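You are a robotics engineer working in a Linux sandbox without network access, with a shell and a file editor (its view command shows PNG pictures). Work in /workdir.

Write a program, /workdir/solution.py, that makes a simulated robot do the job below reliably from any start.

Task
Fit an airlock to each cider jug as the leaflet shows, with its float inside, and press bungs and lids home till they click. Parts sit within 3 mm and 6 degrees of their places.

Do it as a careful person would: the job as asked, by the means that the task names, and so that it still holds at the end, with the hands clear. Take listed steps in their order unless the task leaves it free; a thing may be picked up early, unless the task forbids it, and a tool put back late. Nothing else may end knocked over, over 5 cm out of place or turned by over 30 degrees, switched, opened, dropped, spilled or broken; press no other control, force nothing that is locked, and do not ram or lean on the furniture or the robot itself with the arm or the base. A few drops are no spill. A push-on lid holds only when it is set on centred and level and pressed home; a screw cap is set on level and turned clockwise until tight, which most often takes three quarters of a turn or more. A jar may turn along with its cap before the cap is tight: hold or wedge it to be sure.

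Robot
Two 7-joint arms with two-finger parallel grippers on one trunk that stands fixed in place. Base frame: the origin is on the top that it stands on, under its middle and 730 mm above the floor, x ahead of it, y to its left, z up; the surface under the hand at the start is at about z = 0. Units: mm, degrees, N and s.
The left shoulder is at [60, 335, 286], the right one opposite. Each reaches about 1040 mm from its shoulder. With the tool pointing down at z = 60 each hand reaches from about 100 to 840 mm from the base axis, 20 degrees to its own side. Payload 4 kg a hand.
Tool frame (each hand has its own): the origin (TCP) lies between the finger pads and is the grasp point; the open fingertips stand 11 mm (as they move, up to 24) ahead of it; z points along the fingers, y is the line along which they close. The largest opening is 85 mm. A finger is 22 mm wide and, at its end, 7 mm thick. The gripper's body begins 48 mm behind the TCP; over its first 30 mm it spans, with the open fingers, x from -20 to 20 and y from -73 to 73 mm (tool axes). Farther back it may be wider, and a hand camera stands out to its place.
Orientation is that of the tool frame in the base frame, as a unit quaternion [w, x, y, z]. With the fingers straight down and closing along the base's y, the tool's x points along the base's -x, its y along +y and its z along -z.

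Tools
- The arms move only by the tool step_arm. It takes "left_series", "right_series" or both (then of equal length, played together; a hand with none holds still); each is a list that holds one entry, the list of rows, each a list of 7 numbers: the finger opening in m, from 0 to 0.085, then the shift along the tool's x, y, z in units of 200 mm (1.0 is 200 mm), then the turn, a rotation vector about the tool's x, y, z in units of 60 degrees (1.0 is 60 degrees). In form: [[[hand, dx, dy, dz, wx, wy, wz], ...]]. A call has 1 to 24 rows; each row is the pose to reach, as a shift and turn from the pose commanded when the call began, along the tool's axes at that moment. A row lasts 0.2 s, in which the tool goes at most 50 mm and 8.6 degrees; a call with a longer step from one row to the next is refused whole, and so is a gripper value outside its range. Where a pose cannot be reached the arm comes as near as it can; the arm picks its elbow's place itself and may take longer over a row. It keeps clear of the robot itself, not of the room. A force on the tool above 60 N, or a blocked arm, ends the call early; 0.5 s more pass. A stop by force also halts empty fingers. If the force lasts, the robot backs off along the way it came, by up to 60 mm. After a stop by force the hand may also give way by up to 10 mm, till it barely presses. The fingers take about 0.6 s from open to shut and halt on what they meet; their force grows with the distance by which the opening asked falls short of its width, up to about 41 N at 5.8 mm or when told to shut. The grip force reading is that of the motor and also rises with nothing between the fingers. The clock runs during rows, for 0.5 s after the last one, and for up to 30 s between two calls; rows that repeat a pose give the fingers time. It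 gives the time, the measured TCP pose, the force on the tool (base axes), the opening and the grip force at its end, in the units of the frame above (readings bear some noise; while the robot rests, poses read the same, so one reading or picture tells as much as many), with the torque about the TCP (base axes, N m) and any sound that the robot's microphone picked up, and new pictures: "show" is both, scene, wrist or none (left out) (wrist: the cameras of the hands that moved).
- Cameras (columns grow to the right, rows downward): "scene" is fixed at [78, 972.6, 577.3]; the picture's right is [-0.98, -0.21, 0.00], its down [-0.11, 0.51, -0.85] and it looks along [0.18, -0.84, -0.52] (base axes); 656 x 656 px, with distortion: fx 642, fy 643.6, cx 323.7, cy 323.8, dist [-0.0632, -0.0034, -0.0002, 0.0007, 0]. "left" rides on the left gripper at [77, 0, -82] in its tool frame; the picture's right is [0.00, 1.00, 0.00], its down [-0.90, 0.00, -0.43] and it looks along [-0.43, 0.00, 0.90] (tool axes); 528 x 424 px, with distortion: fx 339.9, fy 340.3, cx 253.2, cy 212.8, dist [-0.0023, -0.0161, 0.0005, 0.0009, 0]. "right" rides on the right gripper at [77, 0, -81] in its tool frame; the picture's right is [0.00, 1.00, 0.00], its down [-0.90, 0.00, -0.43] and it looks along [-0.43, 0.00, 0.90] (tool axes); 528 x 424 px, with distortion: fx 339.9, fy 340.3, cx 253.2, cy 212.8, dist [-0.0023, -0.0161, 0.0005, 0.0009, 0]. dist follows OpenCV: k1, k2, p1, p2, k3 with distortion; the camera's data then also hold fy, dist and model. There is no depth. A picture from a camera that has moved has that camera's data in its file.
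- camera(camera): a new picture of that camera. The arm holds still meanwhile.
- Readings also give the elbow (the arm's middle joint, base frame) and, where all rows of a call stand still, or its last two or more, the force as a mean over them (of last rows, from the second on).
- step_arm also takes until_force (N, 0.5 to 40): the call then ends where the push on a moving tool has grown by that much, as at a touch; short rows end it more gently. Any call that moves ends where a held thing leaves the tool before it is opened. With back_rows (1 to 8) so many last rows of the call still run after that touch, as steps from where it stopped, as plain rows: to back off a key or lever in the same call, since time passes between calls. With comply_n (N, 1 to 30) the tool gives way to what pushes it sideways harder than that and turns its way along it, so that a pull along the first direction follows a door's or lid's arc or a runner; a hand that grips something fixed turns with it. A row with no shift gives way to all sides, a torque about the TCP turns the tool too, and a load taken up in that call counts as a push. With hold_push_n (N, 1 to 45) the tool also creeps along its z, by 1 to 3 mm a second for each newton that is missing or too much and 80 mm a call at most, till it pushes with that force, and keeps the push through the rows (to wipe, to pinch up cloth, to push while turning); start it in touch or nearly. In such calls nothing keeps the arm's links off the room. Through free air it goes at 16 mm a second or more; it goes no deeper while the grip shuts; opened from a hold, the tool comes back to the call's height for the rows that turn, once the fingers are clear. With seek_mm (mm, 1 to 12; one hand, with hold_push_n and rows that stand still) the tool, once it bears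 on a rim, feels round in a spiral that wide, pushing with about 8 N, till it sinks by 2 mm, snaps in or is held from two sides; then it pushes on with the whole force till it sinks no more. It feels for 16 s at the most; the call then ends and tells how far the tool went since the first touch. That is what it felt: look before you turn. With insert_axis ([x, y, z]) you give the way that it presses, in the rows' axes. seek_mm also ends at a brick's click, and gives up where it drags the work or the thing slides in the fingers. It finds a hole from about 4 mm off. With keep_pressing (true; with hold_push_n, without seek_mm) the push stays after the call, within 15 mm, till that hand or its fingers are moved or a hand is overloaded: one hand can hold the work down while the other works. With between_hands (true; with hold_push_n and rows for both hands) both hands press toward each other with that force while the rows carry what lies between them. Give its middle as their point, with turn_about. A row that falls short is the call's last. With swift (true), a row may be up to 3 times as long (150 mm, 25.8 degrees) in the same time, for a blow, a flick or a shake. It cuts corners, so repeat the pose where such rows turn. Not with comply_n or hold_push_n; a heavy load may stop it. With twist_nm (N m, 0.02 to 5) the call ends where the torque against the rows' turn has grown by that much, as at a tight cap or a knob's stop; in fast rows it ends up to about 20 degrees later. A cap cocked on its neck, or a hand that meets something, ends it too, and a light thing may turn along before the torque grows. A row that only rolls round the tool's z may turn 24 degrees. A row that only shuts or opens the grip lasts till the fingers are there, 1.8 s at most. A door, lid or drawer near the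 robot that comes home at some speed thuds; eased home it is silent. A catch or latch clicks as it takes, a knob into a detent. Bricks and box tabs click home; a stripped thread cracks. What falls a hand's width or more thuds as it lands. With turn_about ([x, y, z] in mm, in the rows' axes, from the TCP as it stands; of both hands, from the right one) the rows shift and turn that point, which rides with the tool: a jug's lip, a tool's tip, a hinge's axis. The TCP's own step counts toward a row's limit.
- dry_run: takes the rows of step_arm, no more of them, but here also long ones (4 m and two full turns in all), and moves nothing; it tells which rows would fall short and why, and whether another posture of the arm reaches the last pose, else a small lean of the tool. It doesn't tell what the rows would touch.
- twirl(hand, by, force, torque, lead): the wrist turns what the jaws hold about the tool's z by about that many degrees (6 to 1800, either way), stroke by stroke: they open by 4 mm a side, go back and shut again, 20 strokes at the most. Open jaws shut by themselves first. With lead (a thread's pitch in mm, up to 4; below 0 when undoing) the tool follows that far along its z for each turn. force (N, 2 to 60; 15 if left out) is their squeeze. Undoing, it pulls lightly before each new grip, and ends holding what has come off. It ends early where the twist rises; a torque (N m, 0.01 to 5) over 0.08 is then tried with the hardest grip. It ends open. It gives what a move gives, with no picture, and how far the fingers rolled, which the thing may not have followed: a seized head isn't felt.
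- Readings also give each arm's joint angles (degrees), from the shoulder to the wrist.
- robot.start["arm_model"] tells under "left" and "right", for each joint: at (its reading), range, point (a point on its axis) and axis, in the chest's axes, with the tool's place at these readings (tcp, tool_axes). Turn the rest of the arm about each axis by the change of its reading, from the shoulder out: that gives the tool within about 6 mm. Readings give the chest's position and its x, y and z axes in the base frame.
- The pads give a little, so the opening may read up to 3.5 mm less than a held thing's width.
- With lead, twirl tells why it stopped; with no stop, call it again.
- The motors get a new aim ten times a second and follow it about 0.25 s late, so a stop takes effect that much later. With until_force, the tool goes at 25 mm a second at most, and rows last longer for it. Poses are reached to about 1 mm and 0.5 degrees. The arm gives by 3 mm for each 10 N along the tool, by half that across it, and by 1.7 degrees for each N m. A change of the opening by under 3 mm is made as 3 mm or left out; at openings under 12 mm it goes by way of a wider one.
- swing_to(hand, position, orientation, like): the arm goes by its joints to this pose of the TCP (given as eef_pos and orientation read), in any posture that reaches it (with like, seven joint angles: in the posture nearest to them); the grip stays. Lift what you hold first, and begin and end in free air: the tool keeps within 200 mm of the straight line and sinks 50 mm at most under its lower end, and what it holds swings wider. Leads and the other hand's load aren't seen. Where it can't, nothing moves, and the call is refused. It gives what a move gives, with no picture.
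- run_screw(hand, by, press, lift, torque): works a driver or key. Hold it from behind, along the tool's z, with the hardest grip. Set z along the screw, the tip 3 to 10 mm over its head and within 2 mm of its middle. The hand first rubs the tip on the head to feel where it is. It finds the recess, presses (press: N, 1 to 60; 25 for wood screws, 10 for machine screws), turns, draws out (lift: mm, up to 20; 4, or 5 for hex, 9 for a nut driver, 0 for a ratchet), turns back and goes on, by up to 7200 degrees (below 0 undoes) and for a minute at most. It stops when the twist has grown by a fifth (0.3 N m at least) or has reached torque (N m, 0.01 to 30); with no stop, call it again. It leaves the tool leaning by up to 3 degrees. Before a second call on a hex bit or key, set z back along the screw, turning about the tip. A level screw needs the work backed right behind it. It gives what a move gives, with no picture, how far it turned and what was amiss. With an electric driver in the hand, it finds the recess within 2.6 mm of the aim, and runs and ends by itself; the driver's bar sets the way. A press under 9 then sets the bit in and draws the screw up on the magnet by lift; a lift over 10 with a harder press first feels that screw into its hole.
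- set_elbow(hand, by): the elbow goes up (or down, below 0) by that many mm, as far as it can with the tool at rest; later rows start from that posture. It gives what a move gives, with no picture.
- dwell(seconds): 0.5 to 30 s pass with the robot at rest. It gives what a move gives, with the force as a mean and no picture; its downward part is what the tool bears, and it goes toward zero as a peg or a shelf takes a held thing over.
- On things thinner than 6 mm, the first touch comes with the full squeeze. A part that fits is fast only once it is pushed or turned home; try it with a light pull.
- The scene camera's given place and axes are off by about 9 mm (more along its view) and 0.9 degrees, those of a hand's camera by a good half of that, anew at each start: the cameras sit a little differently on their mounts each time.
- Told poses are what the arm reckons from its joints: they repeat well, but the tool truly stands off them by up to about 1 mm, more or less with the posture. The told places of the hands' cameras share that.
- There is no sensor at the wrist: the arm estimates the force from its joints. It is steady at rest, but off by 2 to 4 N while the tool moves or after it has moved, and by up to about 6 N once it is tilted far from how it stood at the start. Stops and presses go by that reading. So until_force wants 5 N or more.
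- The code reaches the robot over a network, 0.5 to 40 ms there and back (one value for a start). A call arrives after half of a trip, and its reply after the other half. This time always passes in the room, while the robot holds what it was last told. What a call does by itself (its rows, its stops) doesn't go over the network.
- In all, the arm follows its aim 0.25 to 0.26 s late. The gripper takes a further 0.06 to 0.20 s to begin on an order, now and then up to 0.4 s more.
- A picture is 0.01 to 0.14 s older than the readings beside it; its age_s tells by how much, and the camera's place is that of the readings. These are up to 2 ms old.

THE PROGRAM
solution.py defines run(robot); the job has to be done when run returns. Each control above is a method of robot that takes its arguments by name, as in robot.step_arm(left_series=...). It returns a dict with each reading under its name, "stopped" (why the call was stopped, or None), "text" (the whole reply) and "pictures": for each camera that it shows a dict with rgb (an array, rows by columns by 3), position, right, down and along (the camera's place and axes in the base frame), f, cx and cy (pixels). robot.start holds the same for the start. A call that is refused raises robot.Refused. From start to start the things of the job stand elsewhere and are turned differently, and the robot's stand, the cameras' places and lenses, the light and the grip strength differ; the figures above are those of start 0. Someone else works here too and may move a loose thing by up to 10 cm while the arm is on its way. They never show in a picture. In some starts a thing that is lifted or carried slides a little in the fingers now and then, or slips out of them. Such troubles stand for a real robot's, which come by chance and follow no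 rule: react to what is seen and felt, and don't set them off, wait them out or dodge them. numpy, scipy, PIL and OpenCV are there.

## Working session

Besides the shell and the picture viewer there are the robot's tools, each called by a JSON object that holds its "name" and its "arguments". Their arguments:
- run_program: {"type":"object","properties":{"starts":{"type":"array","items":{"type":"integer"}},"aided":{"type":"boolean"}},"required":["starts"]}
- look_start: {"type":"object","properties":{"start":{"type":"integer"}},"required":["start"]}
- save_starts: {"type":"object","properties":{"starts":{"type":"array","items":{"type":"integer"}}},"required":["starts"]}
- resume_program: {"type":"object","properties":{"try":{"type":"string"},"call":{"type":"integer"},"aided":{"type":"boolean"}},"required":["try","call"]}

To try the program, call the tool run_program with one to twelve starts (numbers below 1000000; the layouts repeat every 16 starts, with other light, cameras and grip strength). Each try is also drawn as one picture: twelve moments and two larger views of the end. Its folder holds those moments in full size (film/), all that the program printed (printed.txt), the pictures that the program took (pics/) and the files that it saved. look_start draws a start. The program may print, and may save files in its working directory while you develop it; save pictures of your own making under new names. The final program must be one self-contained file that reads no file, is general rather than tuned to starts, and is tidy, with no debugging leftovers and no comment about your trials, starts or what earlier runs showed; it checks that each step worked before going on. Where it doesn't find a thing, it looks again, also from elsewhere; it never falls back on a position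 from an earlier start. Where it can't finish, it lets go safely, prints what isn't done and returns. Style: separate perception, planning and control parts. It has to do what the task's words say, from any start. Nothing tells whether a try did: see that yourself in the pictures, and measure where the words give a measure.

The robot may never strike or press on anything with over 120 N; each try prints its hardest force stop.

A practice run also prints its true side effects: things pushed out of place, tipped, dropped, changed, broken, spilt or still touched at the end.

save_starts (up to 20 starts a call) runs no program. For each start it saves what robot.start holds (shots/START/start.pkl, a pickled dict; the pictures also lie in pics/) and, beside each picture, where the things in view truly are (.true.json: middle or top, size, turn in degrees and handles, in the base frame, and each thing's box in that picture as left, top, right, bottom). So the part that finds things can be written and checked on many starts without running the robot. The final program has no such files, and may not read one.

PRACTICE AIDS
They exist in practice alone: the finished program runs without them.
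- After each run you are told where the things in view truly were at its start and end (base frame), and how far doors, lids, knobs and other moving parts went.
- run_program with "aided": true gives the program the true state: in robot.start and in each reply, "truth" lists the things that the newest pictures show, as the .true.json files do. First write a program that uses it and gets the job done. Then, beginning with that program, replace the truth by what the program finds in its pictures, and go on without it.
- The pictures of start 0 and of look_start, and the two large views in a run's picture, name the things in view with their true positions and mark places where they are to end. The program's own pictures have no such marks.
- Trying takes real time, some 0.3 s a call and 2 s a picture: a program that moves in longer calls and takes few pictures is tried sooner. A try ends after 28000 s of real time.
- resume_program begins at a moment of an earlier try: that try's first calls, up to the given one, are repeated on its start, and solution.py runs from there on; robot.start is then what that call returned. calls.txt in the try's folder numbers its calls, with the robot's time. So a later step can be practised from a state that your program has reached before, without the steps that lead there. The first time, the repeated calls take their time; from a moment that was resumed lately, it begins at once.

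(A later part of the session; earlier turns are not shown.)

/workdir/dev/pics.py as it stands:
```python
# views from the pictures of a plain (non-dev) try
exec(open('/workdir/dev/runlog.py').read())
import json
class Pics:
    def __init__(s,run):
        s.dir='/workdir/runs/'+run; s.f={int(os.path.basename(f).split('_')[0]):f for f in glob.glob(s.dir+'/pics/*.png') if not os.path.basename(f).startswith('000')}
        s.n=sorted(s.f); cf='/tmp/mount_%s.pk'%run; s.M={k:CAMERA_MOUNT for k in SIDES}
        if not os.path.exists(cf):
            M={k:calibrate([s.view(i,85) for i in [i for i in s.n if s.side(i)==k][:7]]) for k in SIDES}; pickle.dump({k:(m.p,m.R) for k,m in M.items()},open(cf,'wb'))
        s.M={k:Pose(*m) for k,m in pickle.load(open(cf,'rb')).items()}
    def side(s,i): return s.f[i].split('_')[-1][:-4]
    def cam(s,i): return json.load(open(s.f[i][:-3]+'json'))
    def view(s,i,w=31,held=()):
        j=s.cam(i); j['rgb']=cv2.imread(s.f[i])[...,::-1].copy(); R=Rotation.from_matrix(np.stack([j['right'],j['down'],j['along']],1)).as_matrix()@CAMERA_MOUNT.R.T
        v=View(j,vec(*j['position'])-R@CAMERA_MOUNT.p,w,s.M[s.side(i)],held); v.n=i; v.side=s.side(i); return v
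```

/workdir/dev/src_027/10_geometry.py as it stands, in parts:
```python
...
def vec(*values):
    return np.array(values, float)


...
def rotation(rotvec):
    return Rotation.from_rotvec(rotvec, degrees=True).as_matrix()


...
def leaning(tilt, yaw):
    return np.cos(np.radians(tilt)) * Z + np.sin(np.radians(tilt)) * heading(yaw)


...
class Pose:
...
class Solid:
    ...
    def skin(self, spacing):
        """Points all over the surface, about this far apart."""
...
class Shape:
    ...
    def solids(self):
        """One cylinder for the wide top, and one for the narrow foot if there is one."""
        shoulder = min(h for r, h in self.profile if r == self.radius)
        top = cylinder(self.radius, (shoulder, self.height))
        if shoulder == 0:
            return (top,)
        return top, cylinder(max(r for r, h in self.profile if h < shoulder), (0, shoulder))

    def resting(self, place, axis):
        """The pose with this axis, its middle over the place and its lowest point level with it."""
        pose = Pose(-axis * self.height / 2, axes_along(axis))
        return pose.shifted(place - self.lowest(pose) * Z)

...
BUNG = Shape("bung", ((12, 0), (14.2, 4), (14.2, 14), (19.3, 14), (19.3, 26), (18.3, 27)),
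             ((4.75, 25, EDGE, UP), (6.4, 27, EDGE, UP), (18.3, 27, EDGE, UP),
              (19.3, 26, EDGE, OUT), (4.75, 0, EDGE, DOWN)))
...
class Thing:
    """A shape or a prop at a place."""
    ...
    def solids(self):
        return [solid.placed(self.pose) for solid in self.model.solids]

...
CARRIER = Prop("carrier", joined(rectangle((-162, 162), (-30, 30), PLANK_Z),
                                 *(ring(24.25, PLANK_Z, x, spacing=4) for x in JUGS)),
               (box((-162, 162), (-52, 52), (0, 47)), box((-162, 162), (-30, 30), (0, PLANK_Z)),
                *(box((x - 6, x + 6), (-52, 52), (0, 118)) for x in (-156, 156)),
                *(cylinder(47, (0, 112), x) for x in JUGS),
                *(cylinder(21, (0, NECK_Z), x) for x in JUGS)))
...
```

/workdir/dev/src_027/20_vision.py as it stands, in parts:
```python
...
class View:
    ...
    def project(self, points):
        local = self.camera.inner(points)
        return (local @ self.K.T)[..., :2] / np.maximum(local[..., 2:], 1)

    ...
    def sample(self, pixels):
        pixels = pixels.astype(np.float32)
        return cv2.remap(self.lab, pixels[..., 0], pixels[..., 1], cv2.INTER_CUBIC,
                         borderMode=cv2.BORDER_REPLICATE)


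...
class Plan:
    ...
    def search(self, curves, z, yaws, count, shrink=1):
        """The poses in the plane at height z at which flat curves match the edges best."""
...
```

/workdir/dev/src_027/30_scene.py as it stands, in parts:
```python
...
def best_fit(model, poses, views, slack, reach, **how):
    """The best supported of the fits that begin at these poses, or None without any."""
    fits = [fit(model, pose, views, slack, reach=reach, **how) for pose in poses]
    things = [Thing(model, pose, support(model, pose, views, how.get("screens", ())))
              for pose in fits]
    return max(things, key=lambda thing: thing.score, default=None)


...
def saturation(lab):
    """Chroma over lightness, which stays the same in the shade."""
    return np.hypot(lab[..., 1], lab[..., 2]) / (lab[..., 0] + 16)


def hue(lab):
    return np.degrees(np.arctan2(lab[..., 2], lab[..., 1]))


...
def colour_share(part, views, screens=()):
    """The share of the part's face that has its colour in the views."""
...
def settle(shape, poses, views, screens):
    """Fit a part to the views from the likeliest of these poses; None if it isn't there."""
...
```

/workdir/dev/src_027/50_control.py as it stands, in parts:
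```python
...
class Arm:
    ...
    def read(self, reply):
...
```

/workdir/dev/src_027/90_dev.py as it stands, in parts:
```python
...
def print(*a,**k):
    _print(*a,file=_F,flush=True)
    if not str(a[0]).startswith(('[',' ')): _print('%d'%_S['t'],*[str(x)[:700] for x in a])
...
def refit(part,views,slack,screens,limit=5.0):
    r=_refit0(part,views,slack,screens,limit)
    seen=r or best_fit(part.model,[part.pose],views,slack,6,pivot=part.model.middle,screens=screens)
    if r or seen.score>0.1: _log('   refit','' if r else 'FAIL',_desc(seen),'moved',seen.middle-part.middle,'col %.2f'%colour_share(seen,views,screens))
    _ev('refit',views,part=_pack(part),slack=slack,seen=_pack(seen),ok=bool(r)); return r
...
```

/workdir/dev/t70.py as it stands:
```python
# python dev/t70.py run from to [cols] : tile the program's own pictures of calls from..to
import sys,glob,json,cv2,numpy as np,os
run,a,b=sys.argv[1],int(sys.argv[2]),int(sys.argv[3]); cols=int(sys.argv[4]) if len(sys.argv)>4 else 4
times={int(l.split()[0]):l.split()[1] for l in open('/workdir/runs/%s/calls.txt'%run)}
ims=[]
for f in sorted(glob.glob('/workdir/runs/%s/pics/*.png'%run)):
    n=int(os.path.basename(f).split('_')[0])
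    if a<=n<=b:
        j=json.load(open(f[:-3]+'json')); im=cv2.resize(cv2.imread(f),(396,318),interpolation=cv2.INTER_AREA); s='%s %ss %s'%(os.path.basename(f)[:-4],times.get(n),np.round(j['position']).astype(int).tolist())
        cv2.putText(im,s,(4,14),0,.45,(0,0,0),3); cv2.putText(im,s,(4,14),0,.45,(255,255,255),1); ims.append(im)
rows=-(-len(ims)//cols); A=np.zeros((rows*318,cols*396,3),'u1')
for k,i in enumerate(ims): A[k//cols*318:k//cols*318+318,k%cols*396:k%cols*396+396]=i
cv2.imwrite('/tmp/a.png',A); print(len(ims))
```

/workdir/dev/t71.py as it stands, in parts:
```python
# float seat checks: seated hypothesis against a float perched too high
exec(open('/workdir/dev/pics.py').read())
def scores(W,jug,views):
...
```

```bash
cd /workdir && python dev/t70.py 028_start2014 150 260 5
```

```text
25
```

View /tmp/a.png

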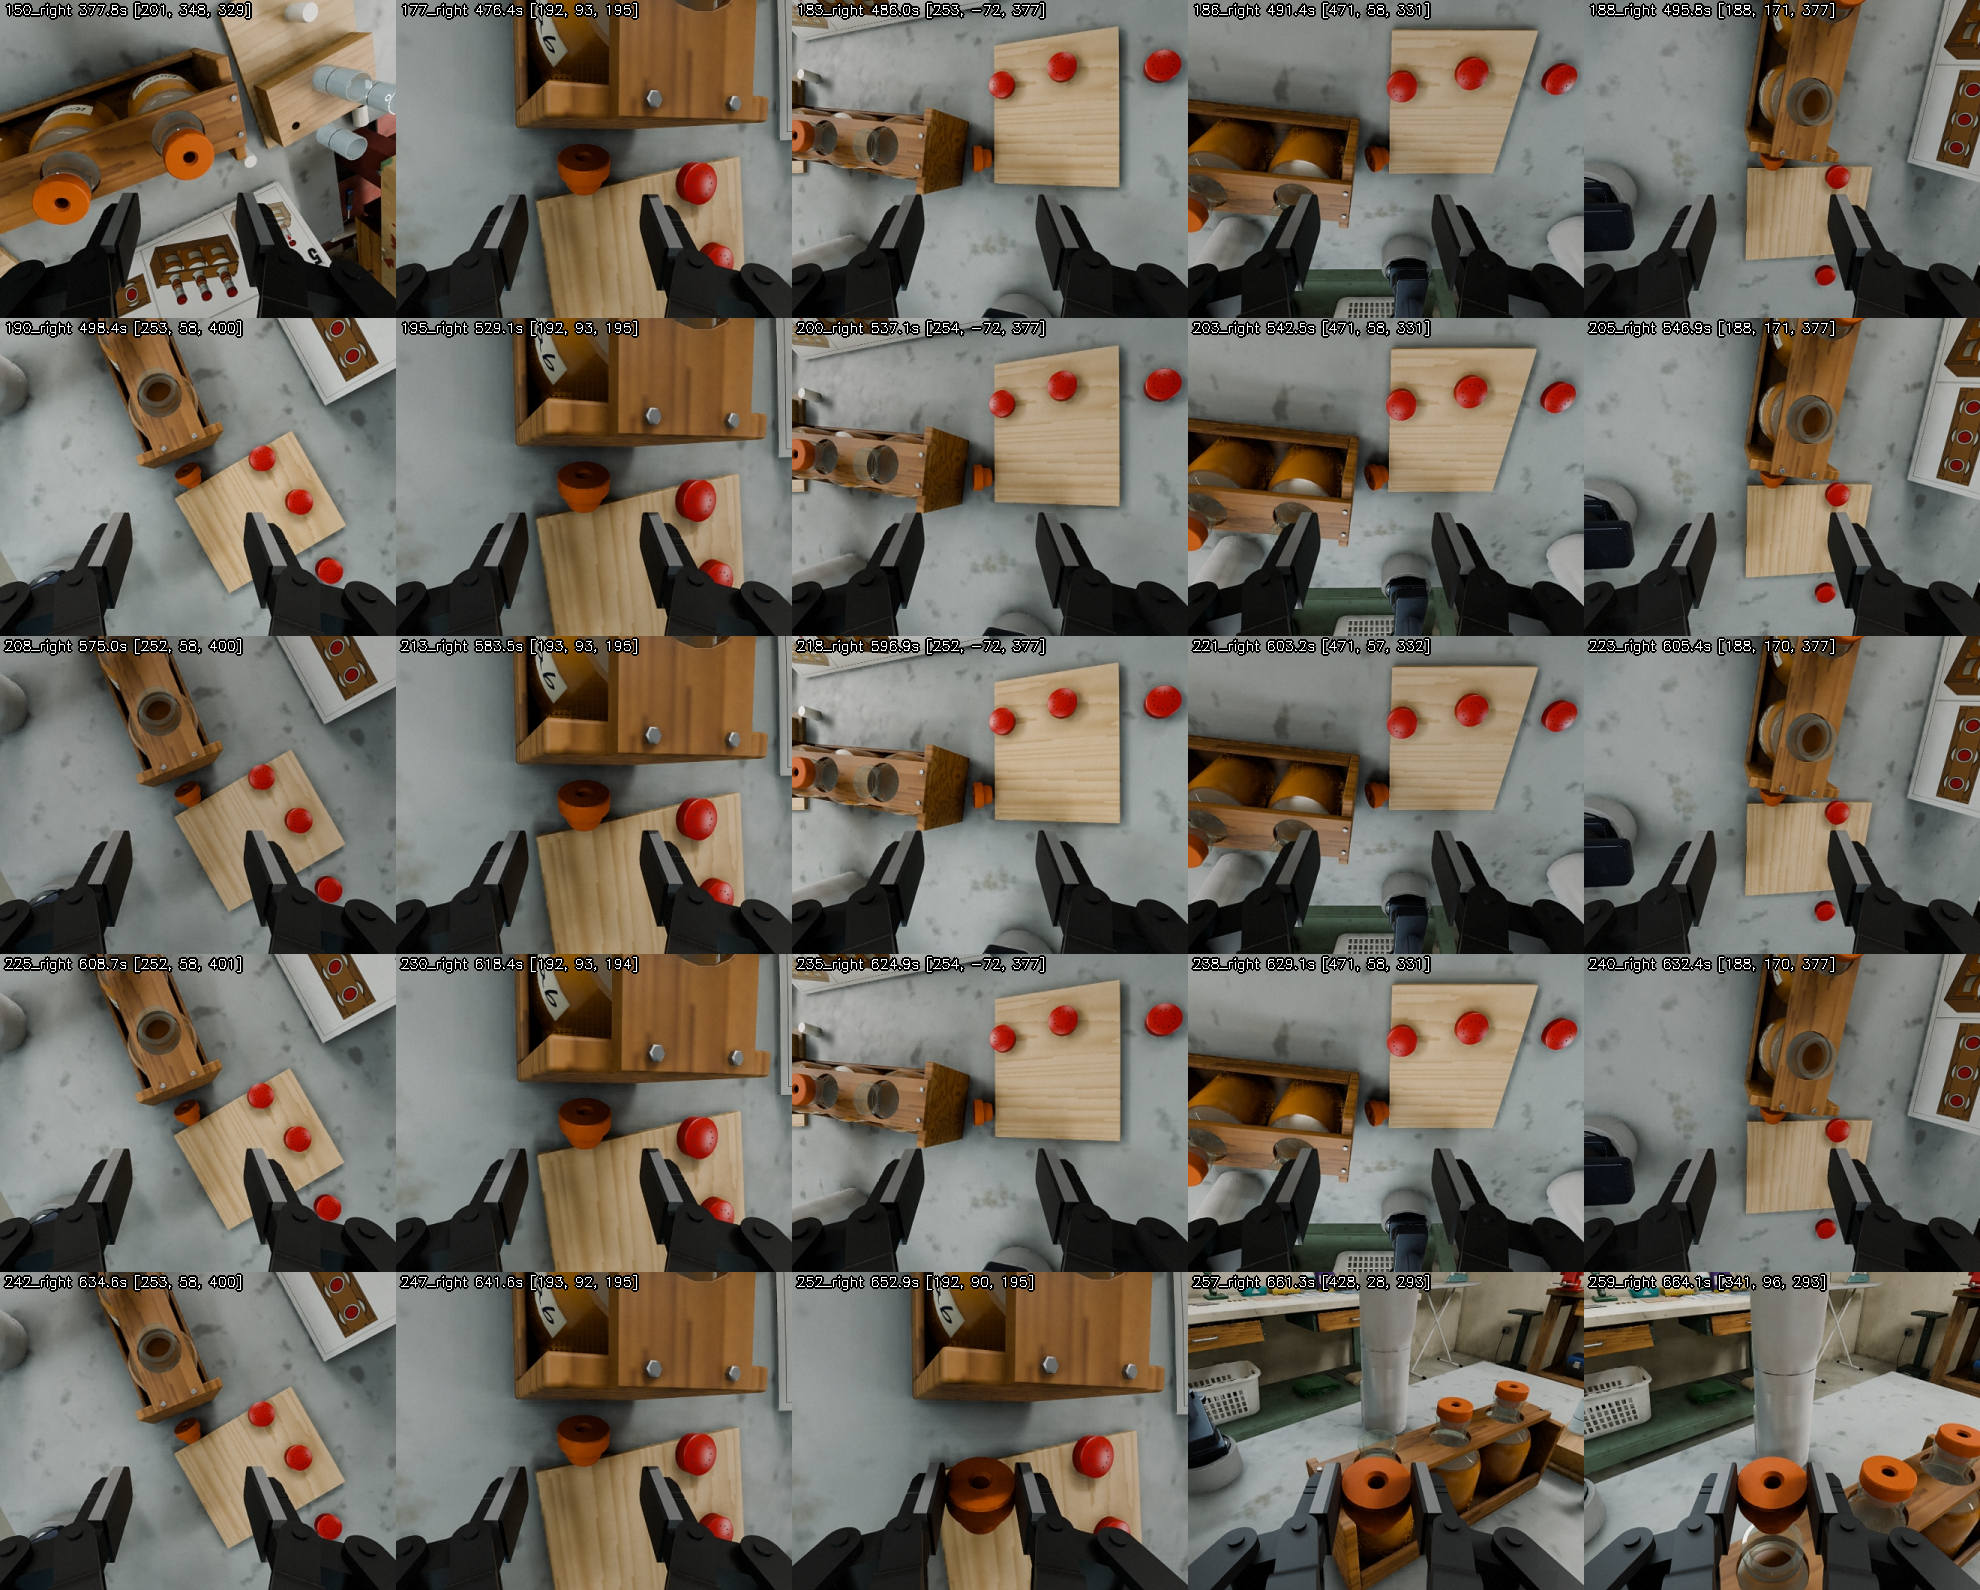

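```bash
cd /workdir && export OMP_NUM_THREADS=1 OPENBLAS_NUM_THREADS=1 && cat > /tmp/q.py <<'E'
exec(open('/workdir/dev/pics.py').read())
P=Pics('028_start2014'); C=Thing(CARRIER,Pose(vec(281,250,0),rotation(-97*Z)))
V=[P.view(i,57) for i in (183,186,188,190)]
p=settle(BUNG,[BUNG.resting(vec(253,57,0),leaning(63,y)) for y in range(0,360,20)],V,C.solids); print(p.middle,p.score,colour_share(p,V,C.solids))
for i in (177,195,213,230,247):
    v=P.view(i,57); f=best_fit(BUNG,[p.pose],[v],(2.5,2.5,.3,1.5,1.5,3),6,pivot=BUNG.middle,screens=C.solids)
    core=f.solids[0]; lab=v.sample(v.project(replace(core,half=0.6*core.half).skin(6)[None]))[0]
    print(i,'%.2f'%f.score,f.middle-p.middle,'col %.2f'%colour_share(f,[v],C.solids),'L',np.percentile(lab[:,0],(10,50,90)),'hue',np.percentile(hue(lab),(10,50,90)),'sat',np.percentile(saturation(lab),(10,50,90)))
E
python /tmp/q.py; python dev/t70.py 028_start2010 478 560 6
```

```text
[253.17  57.54  16.6 ] 0.7645847892413125 0.5793991416309013
177 0.69 [-0.09 -0.39  0.07] col 0.20 L [ 4.53  8.91 35.33] hue [32.66 40.19 55.32] sat [0.59 0.83 1.07]
195 0.69 [ 0.14 -0.29  0.07] col 0.20 L [ 4.46  8.84 32.88] hue [33.83 40.39 54.83] sat [0.6  0.82 1.08]
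213 0.70 [ 0.21 -0.41  0.08] col 0.20 L [ 4.73  9.18 35.82] hue [33.01 40.91 55.08] sat [0.63 0.84 1.06]
230 0.69 [ 0.12 -0.25  0.05] col 0.20 L [ 4.64  9.03 36.28] hue [33.83 40.26 55.11] sat [0.6  0.84 1.05]
247 0.70 [ 0.19 -0.45  0.06] col 0.21 L [ 4.15  7.77 31.45] hue [32.36 38.03 54.51] sat [0.57 0.8  1.08]
21
```

View /tmp/a.png

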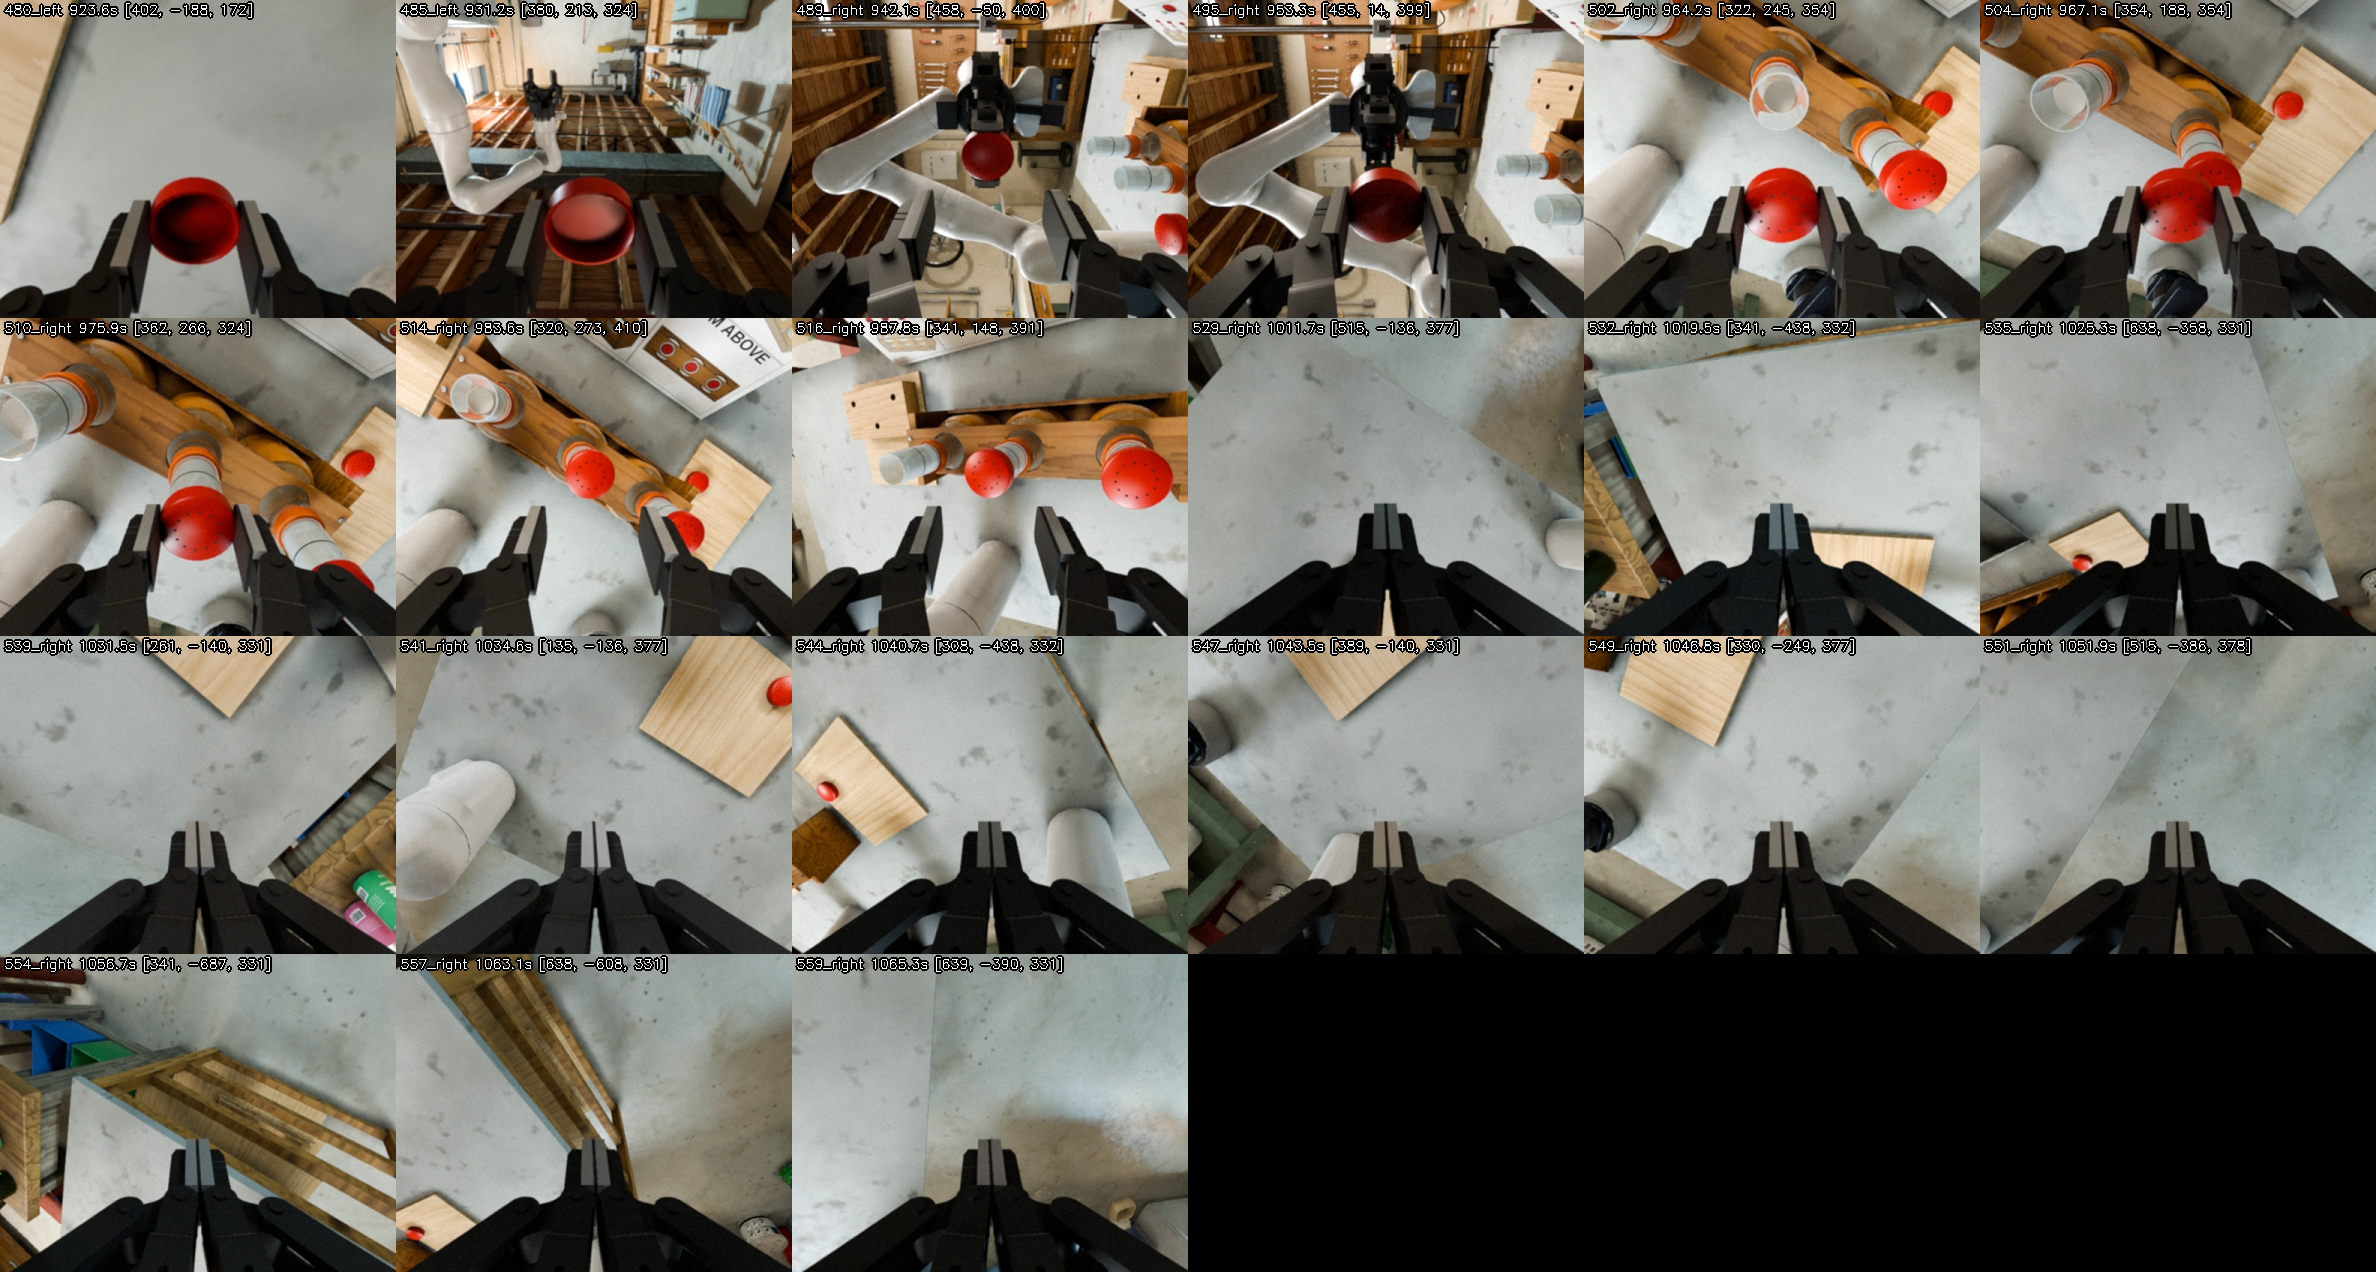

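```bash
cd /workdir && python dev/t70.py 028_start2010 396 478 5; sed -n '376,420p' runs/028_start2010/calls.txt | tr '\n' ';'
```

```text
19
376 726.5 s swing_to;377 727.3 s step_arm;378 731.2 s swing_to;379 735.2 s swing_to;380 736.0 s step_arm;381 738.7 s swing_to;382 741.5 s swing_to;383 742.3 s step_arm;384 744.8 s swing_to;385 747.4 s swing_to;386 748.1 s step_arm;387 753.7 s swing_to;388 754.4 s step_arm;389 755.1 s step_arm;390 756.5 s step_arm;391 757.2 s step_arm;392 758.9 s step_arm;393 761.2 s swing_to;394 763.7 s swing_to;395 764.9 s step_arm;396 767.8 s step_arm;397 769.1 s step_arm;398 771.8 s step_arm;399 772.6 s step_arm;400 773.7 s step_arm;401 775.6 s step_arm;402 776.4 s step_arm;403 777.1 s step_arm;404 778.5 s step_arm;405 780.4 s swing_to;406 781.9 s step_arm;407 784.3 s swing_to;408 785.0 s step_arm;409 791.3 s swing_to;410 792.0 s step_arm;411 794.7 s swing_to;412 795.5 s step_arm;413 801.1 s swing_to;414 801.9 s step_arm;415 806.3 s swing_to;416 810.7 s swing_to;417 811.5 s step_arm;418 812.3 s step_arm;419 813.0 s step_arm;420 818.2 s swing_to;
```

View /tmp/a.png

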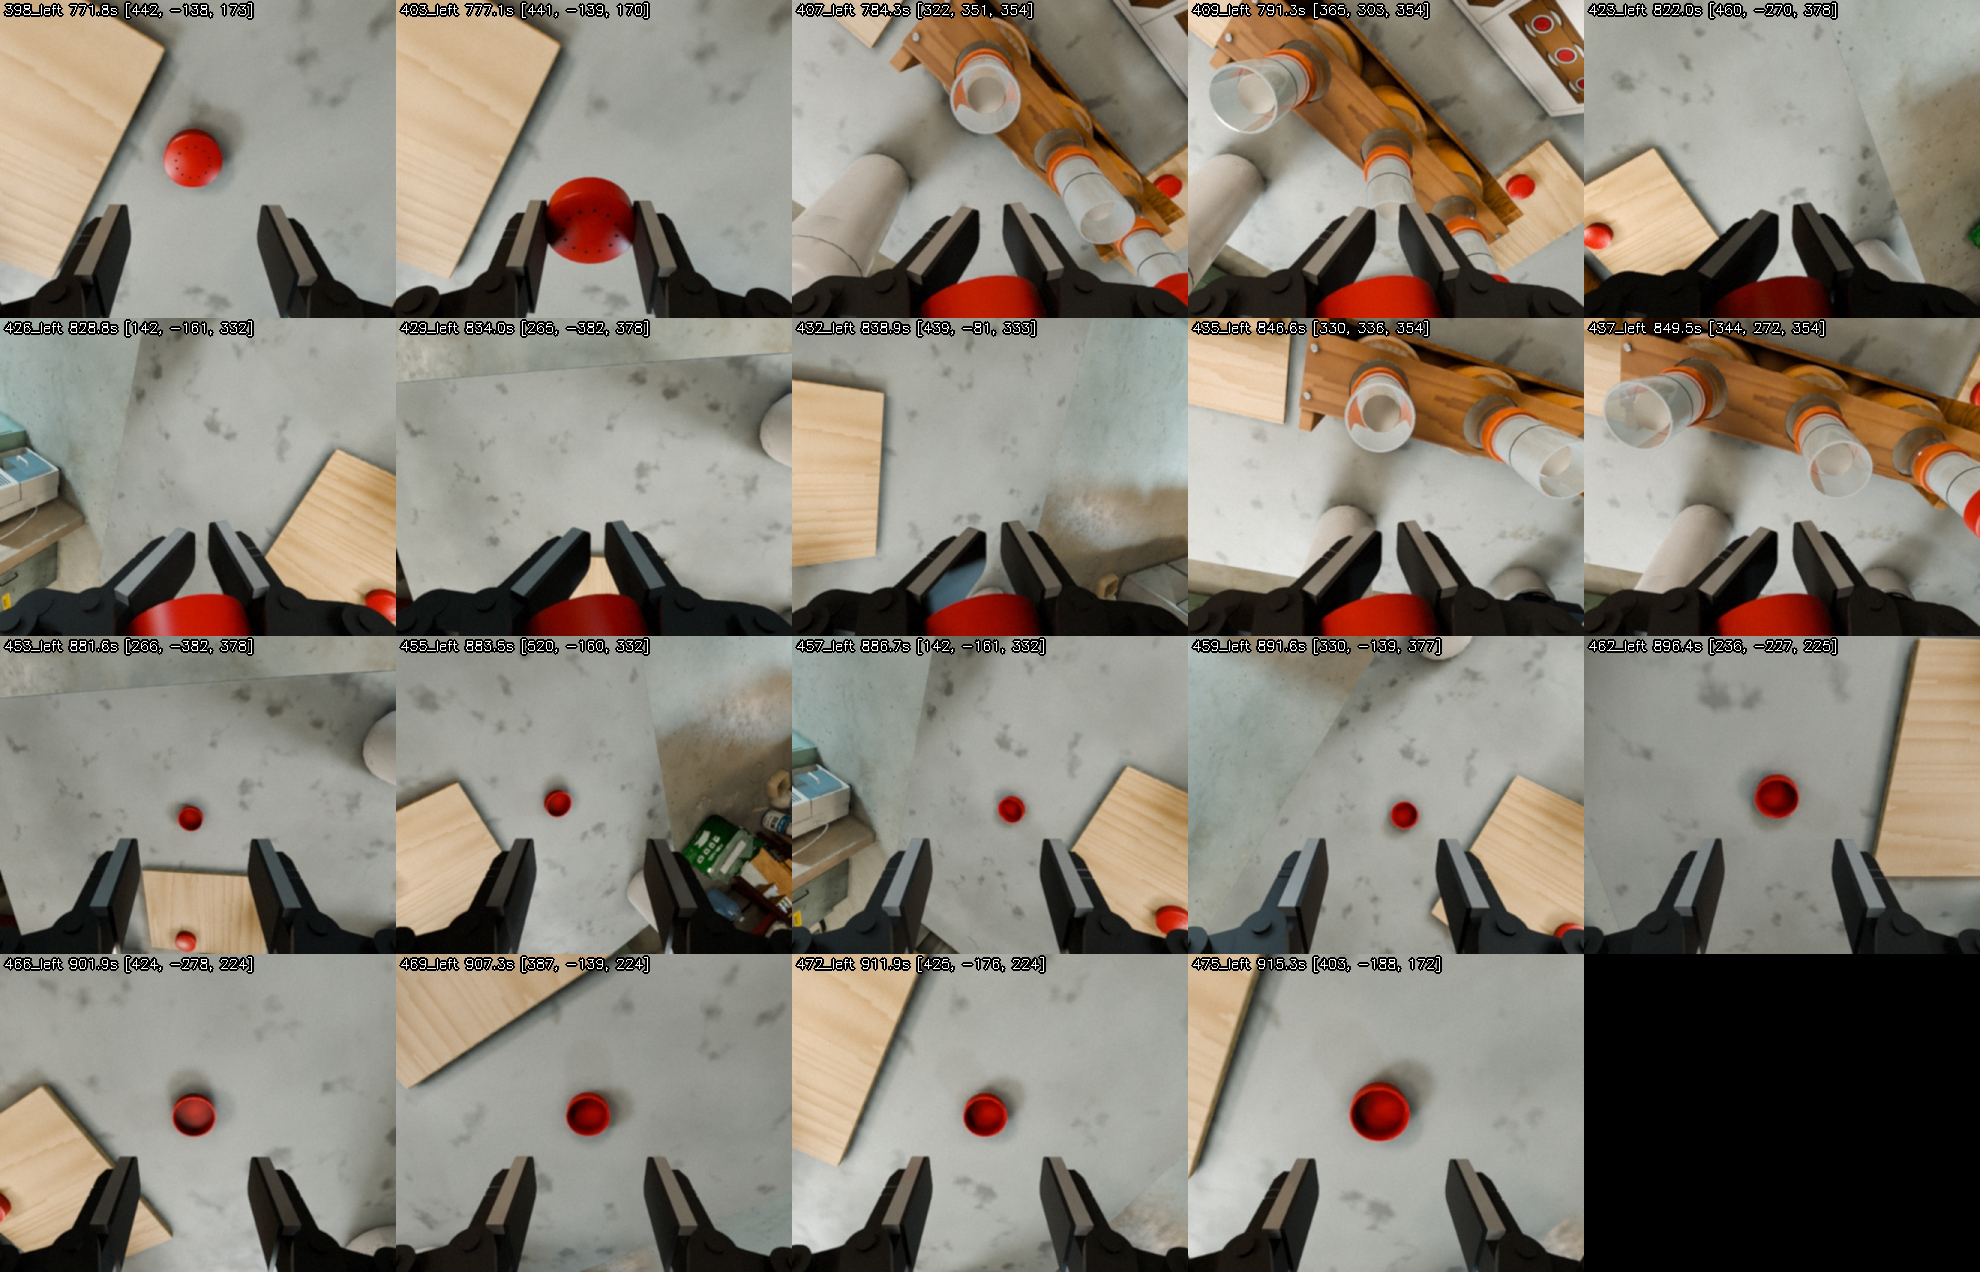

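```bash
cd /workdir && sed -n '/^class Plan/,/^def textured/p' dev/src/20_vision.py; cat dev/t50.py; cat dev/sub.py
```

```text
class Plan:
    """Views laid onto parallel planes and averaged: only what lies in a plane stays sharp."""

    STEP = 1.5

    def __init__(self, views, x, y, frame=Pose(ZERO)):
        self.views, self.frame = views, frame @ Pose(vec(x[0], y[0], 0))
        self.size = int((x[1] - x[0]) / self.STEP), int((y[1] - y[0]) / self.STEP)
        self.masks = [self.usable(view) for view in views]
        self.layers = {}

    def usable(self, view):
        """Where a view sees the planes steeply enough, and not its own fingers."""
        columns, rows = np.meshgrid(*(np.arange(1.5, n, 4) for n in view.size))
        rays = view.bearings(np.stack([columns, rows], axis=-1)) @ view.camera.R.T
        good = view.shows(view.camera.p + 400 * rays) & (rays @ self.frame.z < -0.55)
        return cv2.resize(cv2.erode(good.astype(np.float32), np.ones((3, 3))), view.size)

    def average(self, z, measure):
        """The mean over the views of a measure of their colours, in the plane at height z."""
        total = np.zeros(self.size[::-1], np.complex64)
        weight = np.full(self.size[::-1], 0.5, np.float32)
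        for view, mask in zip(self.views, self.masks):
            plane = view.camera.inverse() @ self.frame @ Pose(z * Z)
            warp = view.K @ np.column_stack([plane.R[:, :2] * self.STEP, plane.p])
            flags = cv2.INTER_LINEAR | cv2.WARP_INVERSE_MAP
            seen = cv2.warpPerspective(mask, warp, self.size, flags=flags)
            seen *= (warp[2, 0] * np.arange(self.size[0]) + warp[2, 2]
                     + warp[2, 1] * np.arange(self.size[1])[:, None]) > 0
            left, top, width, height = cv2.boundingRect((seen > 0).astype(np.uint8))
            if min(width, height) > 8:
                area = np.s_[top:top + height, left:left + width]
                warp = warp @ np.array([[1, 0, left], [0, 1, top], [0, 0, 1]])
                lab = cv2.warpPerspective(view.lab, warp, (width, height), flags=flags)
                total[area] += measure(lab) * seen[area]
                weight += seen
        return total / weight

    @staticmethod
    def edge_directions(lab):
        """Edges as complex numbers: twice their direction, and up to 1 by their clearness."""
        gradient = (cv2.Sobel(lab, -1, 1, 0, scale=1 / 8)
                    + 1j * cv2.Sobel(lab, -1, 0, 1, scale=1 / 8))
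        squares = gradient ** 2
        doubled = squares[..., 0] + squares[..., 1] + squares[..., 2]
        return doubled / (np.abs(doubled) + 2.0)

    def layer(self, z):
        if z not in self.layers:
            self.layers[z] = self.average(z, self.edge_directions)
        return self.layers[z]

    def peaks(self, scores, count, apart, shrink=1):
        """The best separate places of a score map: (row, column, position)."""
        size = max(3, int(apart / self.STEP / shrink))
        rows, columns = np.nonzero((scores == maximum_filter(scores, size)) & (scores > 0))
        best = np.argsort(-scores[rows, columns])[:count]
        return [(r, c, (vec(c, r, 0) * shrink + (shrink - 1) / 2 * vec(1, 1, 0)) * self.STEP)
                for r, c in zip(rows[best], columns[best])]

    def search(self, curves, z, yaws, count, shrink=1):
        """The poses in the plane at height z at which flat curves match the edges best."""
        step = self.STEP * shrink
        layer = [cv2.resize(part, None, fx=1 / shrink, fy=1 / shrink, interpolation=cv2.INTER_AREA)
                 for part in (self.layer(z).real.copy(), self.layer(z).imag.copy())]
        half = int(length(curves.points[:, :2]).max() / step) + 2
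        scores = []
        for yaw in yaws:
            points, tangents = (v @ rotation(yaw * Z).T for v in (curves.points, curves.tangents))
            kernel = np.zeros((2 * half + 1,) * 2, np.complex64)
            cells = np.round(points[:, 1::-1].T / step).astype(int) + half
            np.add.at(kernel, tuple(cells), -(tangents[:, 0] + 1j * tangents[:, 1]) ** 2)
            scores.append(sum(cv2.filter2D(part, -1, weights / len(points),
                                           borderType=cv2.BORDER_CONSTANT)
                              for part, weights in zip(layer, (kernel.real, kernel.imag))))
        best = np.argmax(scores, axis=0)
        return [self.frame @ Pose(place, rotation(yaws[best[r, c]] * Z))
                for r, c, place in self.peaks(np.max(scores, axis=0), count, 20, shrink)]

    def blobs(self, has_colour, z, radius):
        """The places at height z where patches of a colour lie."""
        share = self.average(z, has_colour).real.copy()
        share = cv2.GaussianBlur(share, (0, 0), 0.5 * radius / self.STEP)
        return [self.frame.outer(place)
                for _, _, place in self.peaks(share - 0.3, 60, 1.5 * radius)]


# survey regression on aided runs: python t50.py glob [half]
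exec(open('/workdir/dev/runlog.py').read())
runs=sorted(sum((glob.glob('/workdir/runs/'+g) for g in sys.argv[1].split(',')),[]))
if len(sys.argv)>2: runs=runs[int(sys.argv[2])::2]
for d in runs:
    R=Run(os.path.basename(d)); e=R.events[0]; V=[R.view(i) for i in e['views']]
    T={}
    for v in V:
        for t in v.truth: T[(t['name'],tuple(np.round(np.array(t['centre'])/8)))]=t
    T=list(T.values())
    P=Plan(V,TABLE_X,TABLE_Y); t0=time.time(); props=find_props(P); known=list(props.values())
    print(d[-11:],'L%d'%(int(d.split('start')[1])%16),'%.0fs'%(time.time()-t0),' '.join('%s %.2f'%(n[:2],p.score) for n,p in props.items()))
    for sh in (ORDER[:1] if os.environ.get("B") else ORDER):
        t0=time.time(); parts=find_parts(sh,P,solids_of(known)+list(FIXTURES)); known+=parts[:3]; TT=[t for t in T if t['name']==NAMES[sh.name]]; s=''
        for p in parts[:6]:
            t=min(TT,key=lambda t:length(p.middle-t['centre'])); dd=length(p.middle-t['centre'])
            s+=' | %.2f '%p.score+('OK%.0f'%dd+(' t%d/%d'%(angle_between(p.pose.z,Z),t['tilt']) if t['tilt'] or p.pose.z[2]<.99 else '') if dd<4 else 'xx %s t%d'%(p.middle.round().astype(int),angle_between(p.pose.z,Z)))
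        print('  %-5s %.0fs'%(sh.name,time.time()-t0),s,flush=True)
def sub(f,a,b,n=1):
    f='/workdir/dev/src/'+[x for x in __import__('os').listdir('/workdir/dev/src') if x.startswith(str(f))][0]
    s=open(f).read(); assert s.count(a)>=1,(f,a); assert n==0 or s.count(a)==1,('ambiguous',a); open(f,'w').write(s.replace(a,b))
def between(f,a,b,new):
    f='/workdir/dev/src/'+[x for x in __import__('os').listdir('/workdir/dev/src') if x.startswith(str(f))][0]
    s=open(f).read(); assert s.count(a)==1,(f,a); i=s.index(a); j=s.index(b,i) if b else len(s); open(f,'w').write(s[:i]+new+s[j:])
```

```bash
cd /workdir && python - <<'E'
import glob,re,numpy as np,collections
ok=collections.defaultdict(list); fails=[]
for f in sorted(glob.glob('runs/0[12][0-9]_*/log.txt')):
    for l in open(f):
        m=re.search(r'refit (FAIL)? ?(\w+) \[[^\]]*\] t([\d.]+) s([\d.]+) (err|true\?)?.* col ([\d.]+)',l)
        if m:
            if m.group(1): fails.append((f[5:17],m.group(2),float(m.group(4)),float(m.group(6)),l[l.index(' s0.')+6:].strip()[:90]))
            else: ok[m.group(2)].append((float(m.group(4)),float(m.group(6)),f[5:17]))
for k,v in ok.items():
    A=np.array([x[:2] for x in v]); print(k,len(A),'score pct',np.percentile(A[:,0],(0,1,5,50)),'col pct',np.percentile(A[:,1],(0,1,5,50)),[x for x in v if x[1]<0.5][:8])
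for x in fails: print(x)
E
```

```text
bung 589 score pct [0.39 0.46 0.51 0.61] col pct [0.39   0.6328 0.78   0.87  ] [(0.63, 0.39, '014_start62/'), (0.7, 0.42, '022_start126')]
body 832 score pct [0.25 0.5  0.61 0.78] col pct [0.61 0.71 0.78 0.93] []
float 386 score pct [0.29   0.3625 0.47   0.67  ] col pct [0.58   0.6455 0.78   0.87  ] []
lid 369 score pct [0.51   0.6236 0.66   0.74  ] col pct [0.57   0.6536 0.728  0.87  ] []
('014_start55/', 'body', 0.24, 0.93, 'err [-1.8  0.  -0.5] tilt 90 moved [-1.1 -0.1 -0. ] col 0.93')
('014_start55/', 'body', 0.25, 0.93, 'err [-2.   0.5 -0.5] tilt 90 moved [-1.4  0.4 -0. ] col 0.93')
('014_start55/', 'body', 0.23, 0.93, 'err [-1.6  0.6  0.4] tilt 90 moved [-1.5  0.1 -0.1] col 0.93')
('014_start55/', 'body', 0.22, 0.93, 'err [-1.4  0.4  0.4] tilt 90 moved [-1.3 -0.2 -0.1] col 0.93')
('014_start55/', 'body', 0.23, 0.93, 'err [-1.3  0.6  0.4] tilt 90 moved [-1.2  0.1 -0.1] col 0.93')
('014_start55/', 'body', 0.22, 0.93, 'err [-1.4  0.6  0.4] tilt 90 moved [-1.3  0.  -0.1] col 0.93')
('014_start55/', 'body', 0.23, 0.93, 'err [-1.4  0.9  0.4] tilt 90 moved [-1.3  0.3 -0.1] col 0.93')
('014_start55/', 'body', 0.23, 0.93, 'err [-1.5  0.5  0.4] tilt 90 moved [-1.5 -0.  -0.1] col 0.93')
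('014_start63/', 'bung', 0.37, 0.85, 'err [ 2.  -0.7 -1.2] tilt 0 moved [-4.1 -0.2  0.3] col 0.85')
('014_start63/', 'bung', 0.4, 0.85, 'err [ 1.7 -0.9 -0.6] tilt 0 moved [-4.4 -0.3  0.9] col 0.85')
('017_start71/', 'float', 0.28, 0.87, 'err [-2.1  1.   0. ] tilt 0 moved [-1.  -3.8  0. ] col 0.87')
('017_start87/', 'bung', 0.14, 0.0, 'true? [194.0, -425.0, 23.0] t0 moved [-1.2  0.2 -0. ] col 0.00')
('017_start87/', 'bung', 0.28, 0.0, 'true? [243.0, -197.0, 152.0] t0 moved [-0.4  0.6 -2.4] col 0.00')
('018_start103', 'bung', 0.17, 0.0, 'true? [232.0, -341.0, 23.0] t0 moved [-1.1 -0.6 -0. ] col 0.00')
('018_start103', 'float', 0.22, 0.84, 'true? [304.0, 63.0, 18.0] t0 moved [0.4 0.9 0.6] col 0.84')
('018_start103', 'float', 0.19, 0.81, 'true? [304.0, 63.0, 18.0] t0 moved [ 0.5 -1.4  0.8] col 0.81')
('018_start103', 'float', 0.24, 0.86, 'true? [304.0, 63.0, 18.0] t0 moved [1.7 1.9 0.1] col 0.86')
('018_start103', 'float', 0.17, 0.62, 'true? [242.0, 3.0, 191.0] t0 moved [ 1.7 -1.7  0. ] col 0.62')
('018_start119', 'float', 0.65, 0.87, 'err [-0.   0.2  0.1] tilt 0 moved [ 0.3 -5.1  0.1] col 0.87')
('022_start103', 'float', 0.12, 0.03, 'true? [215.0, 161.0, 27.0] t0 moved [ 2.4 -0.8 -0. ] col 0.03')
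('023_start129', 'bung', 0.18, 0.0, 'true? [246.0, -61.0, 23.0] t0 moved [-0.4 -0.1  0. ] col 0.00')
('023_start131', 'body', 0.22, 0.2, 'true? [289.0, 239.0, 178.0] t0 moved [-1.3 -1.1 -0. ] col 0.20')
('023_start132', 'float', 0.24, 0.74, 'true? [299.0, 261.0, 18.0] t0 moved [-1.3 -1.5 -0.1] col 0.74')
('023_start132', 'float', 0.18, 0.79, 'true? [299.0, 261.0, 18.0] t0 moved [ 0.4 -0.6 -0.1] col 0.79')
('023_start132', 'lid', 0.26, 0.0, 'true? [283.0, 99.0, 6.0] t180 moved [-1.5  1.  -1.4] col 0.00')
('023_start132', 'lid', 0.26, 0.0, 'true? [283.0, 99.0, 6.0] t180 moved [-1.4 -0.3 -1.1] col 0.00')
('023_start133', 'bung', 0.24, 0.07, 'true? [216.0, 231.0, 152.0] t0 moved [ 0.7  0.2 -0.2] col 0.07')
('027_start167', 'float', 0.21, 0.87, 'err [-0.3  2.   0. ] tilt 0 moved [ 0.  -3.1  0. ] col 0.87')
('027_start172', 'bung', 0.15, 0.0, 'true? [220.0, -444.0, 23.0] t0 moved [-0.6 -0.1 -0. ] col 0.00')
```

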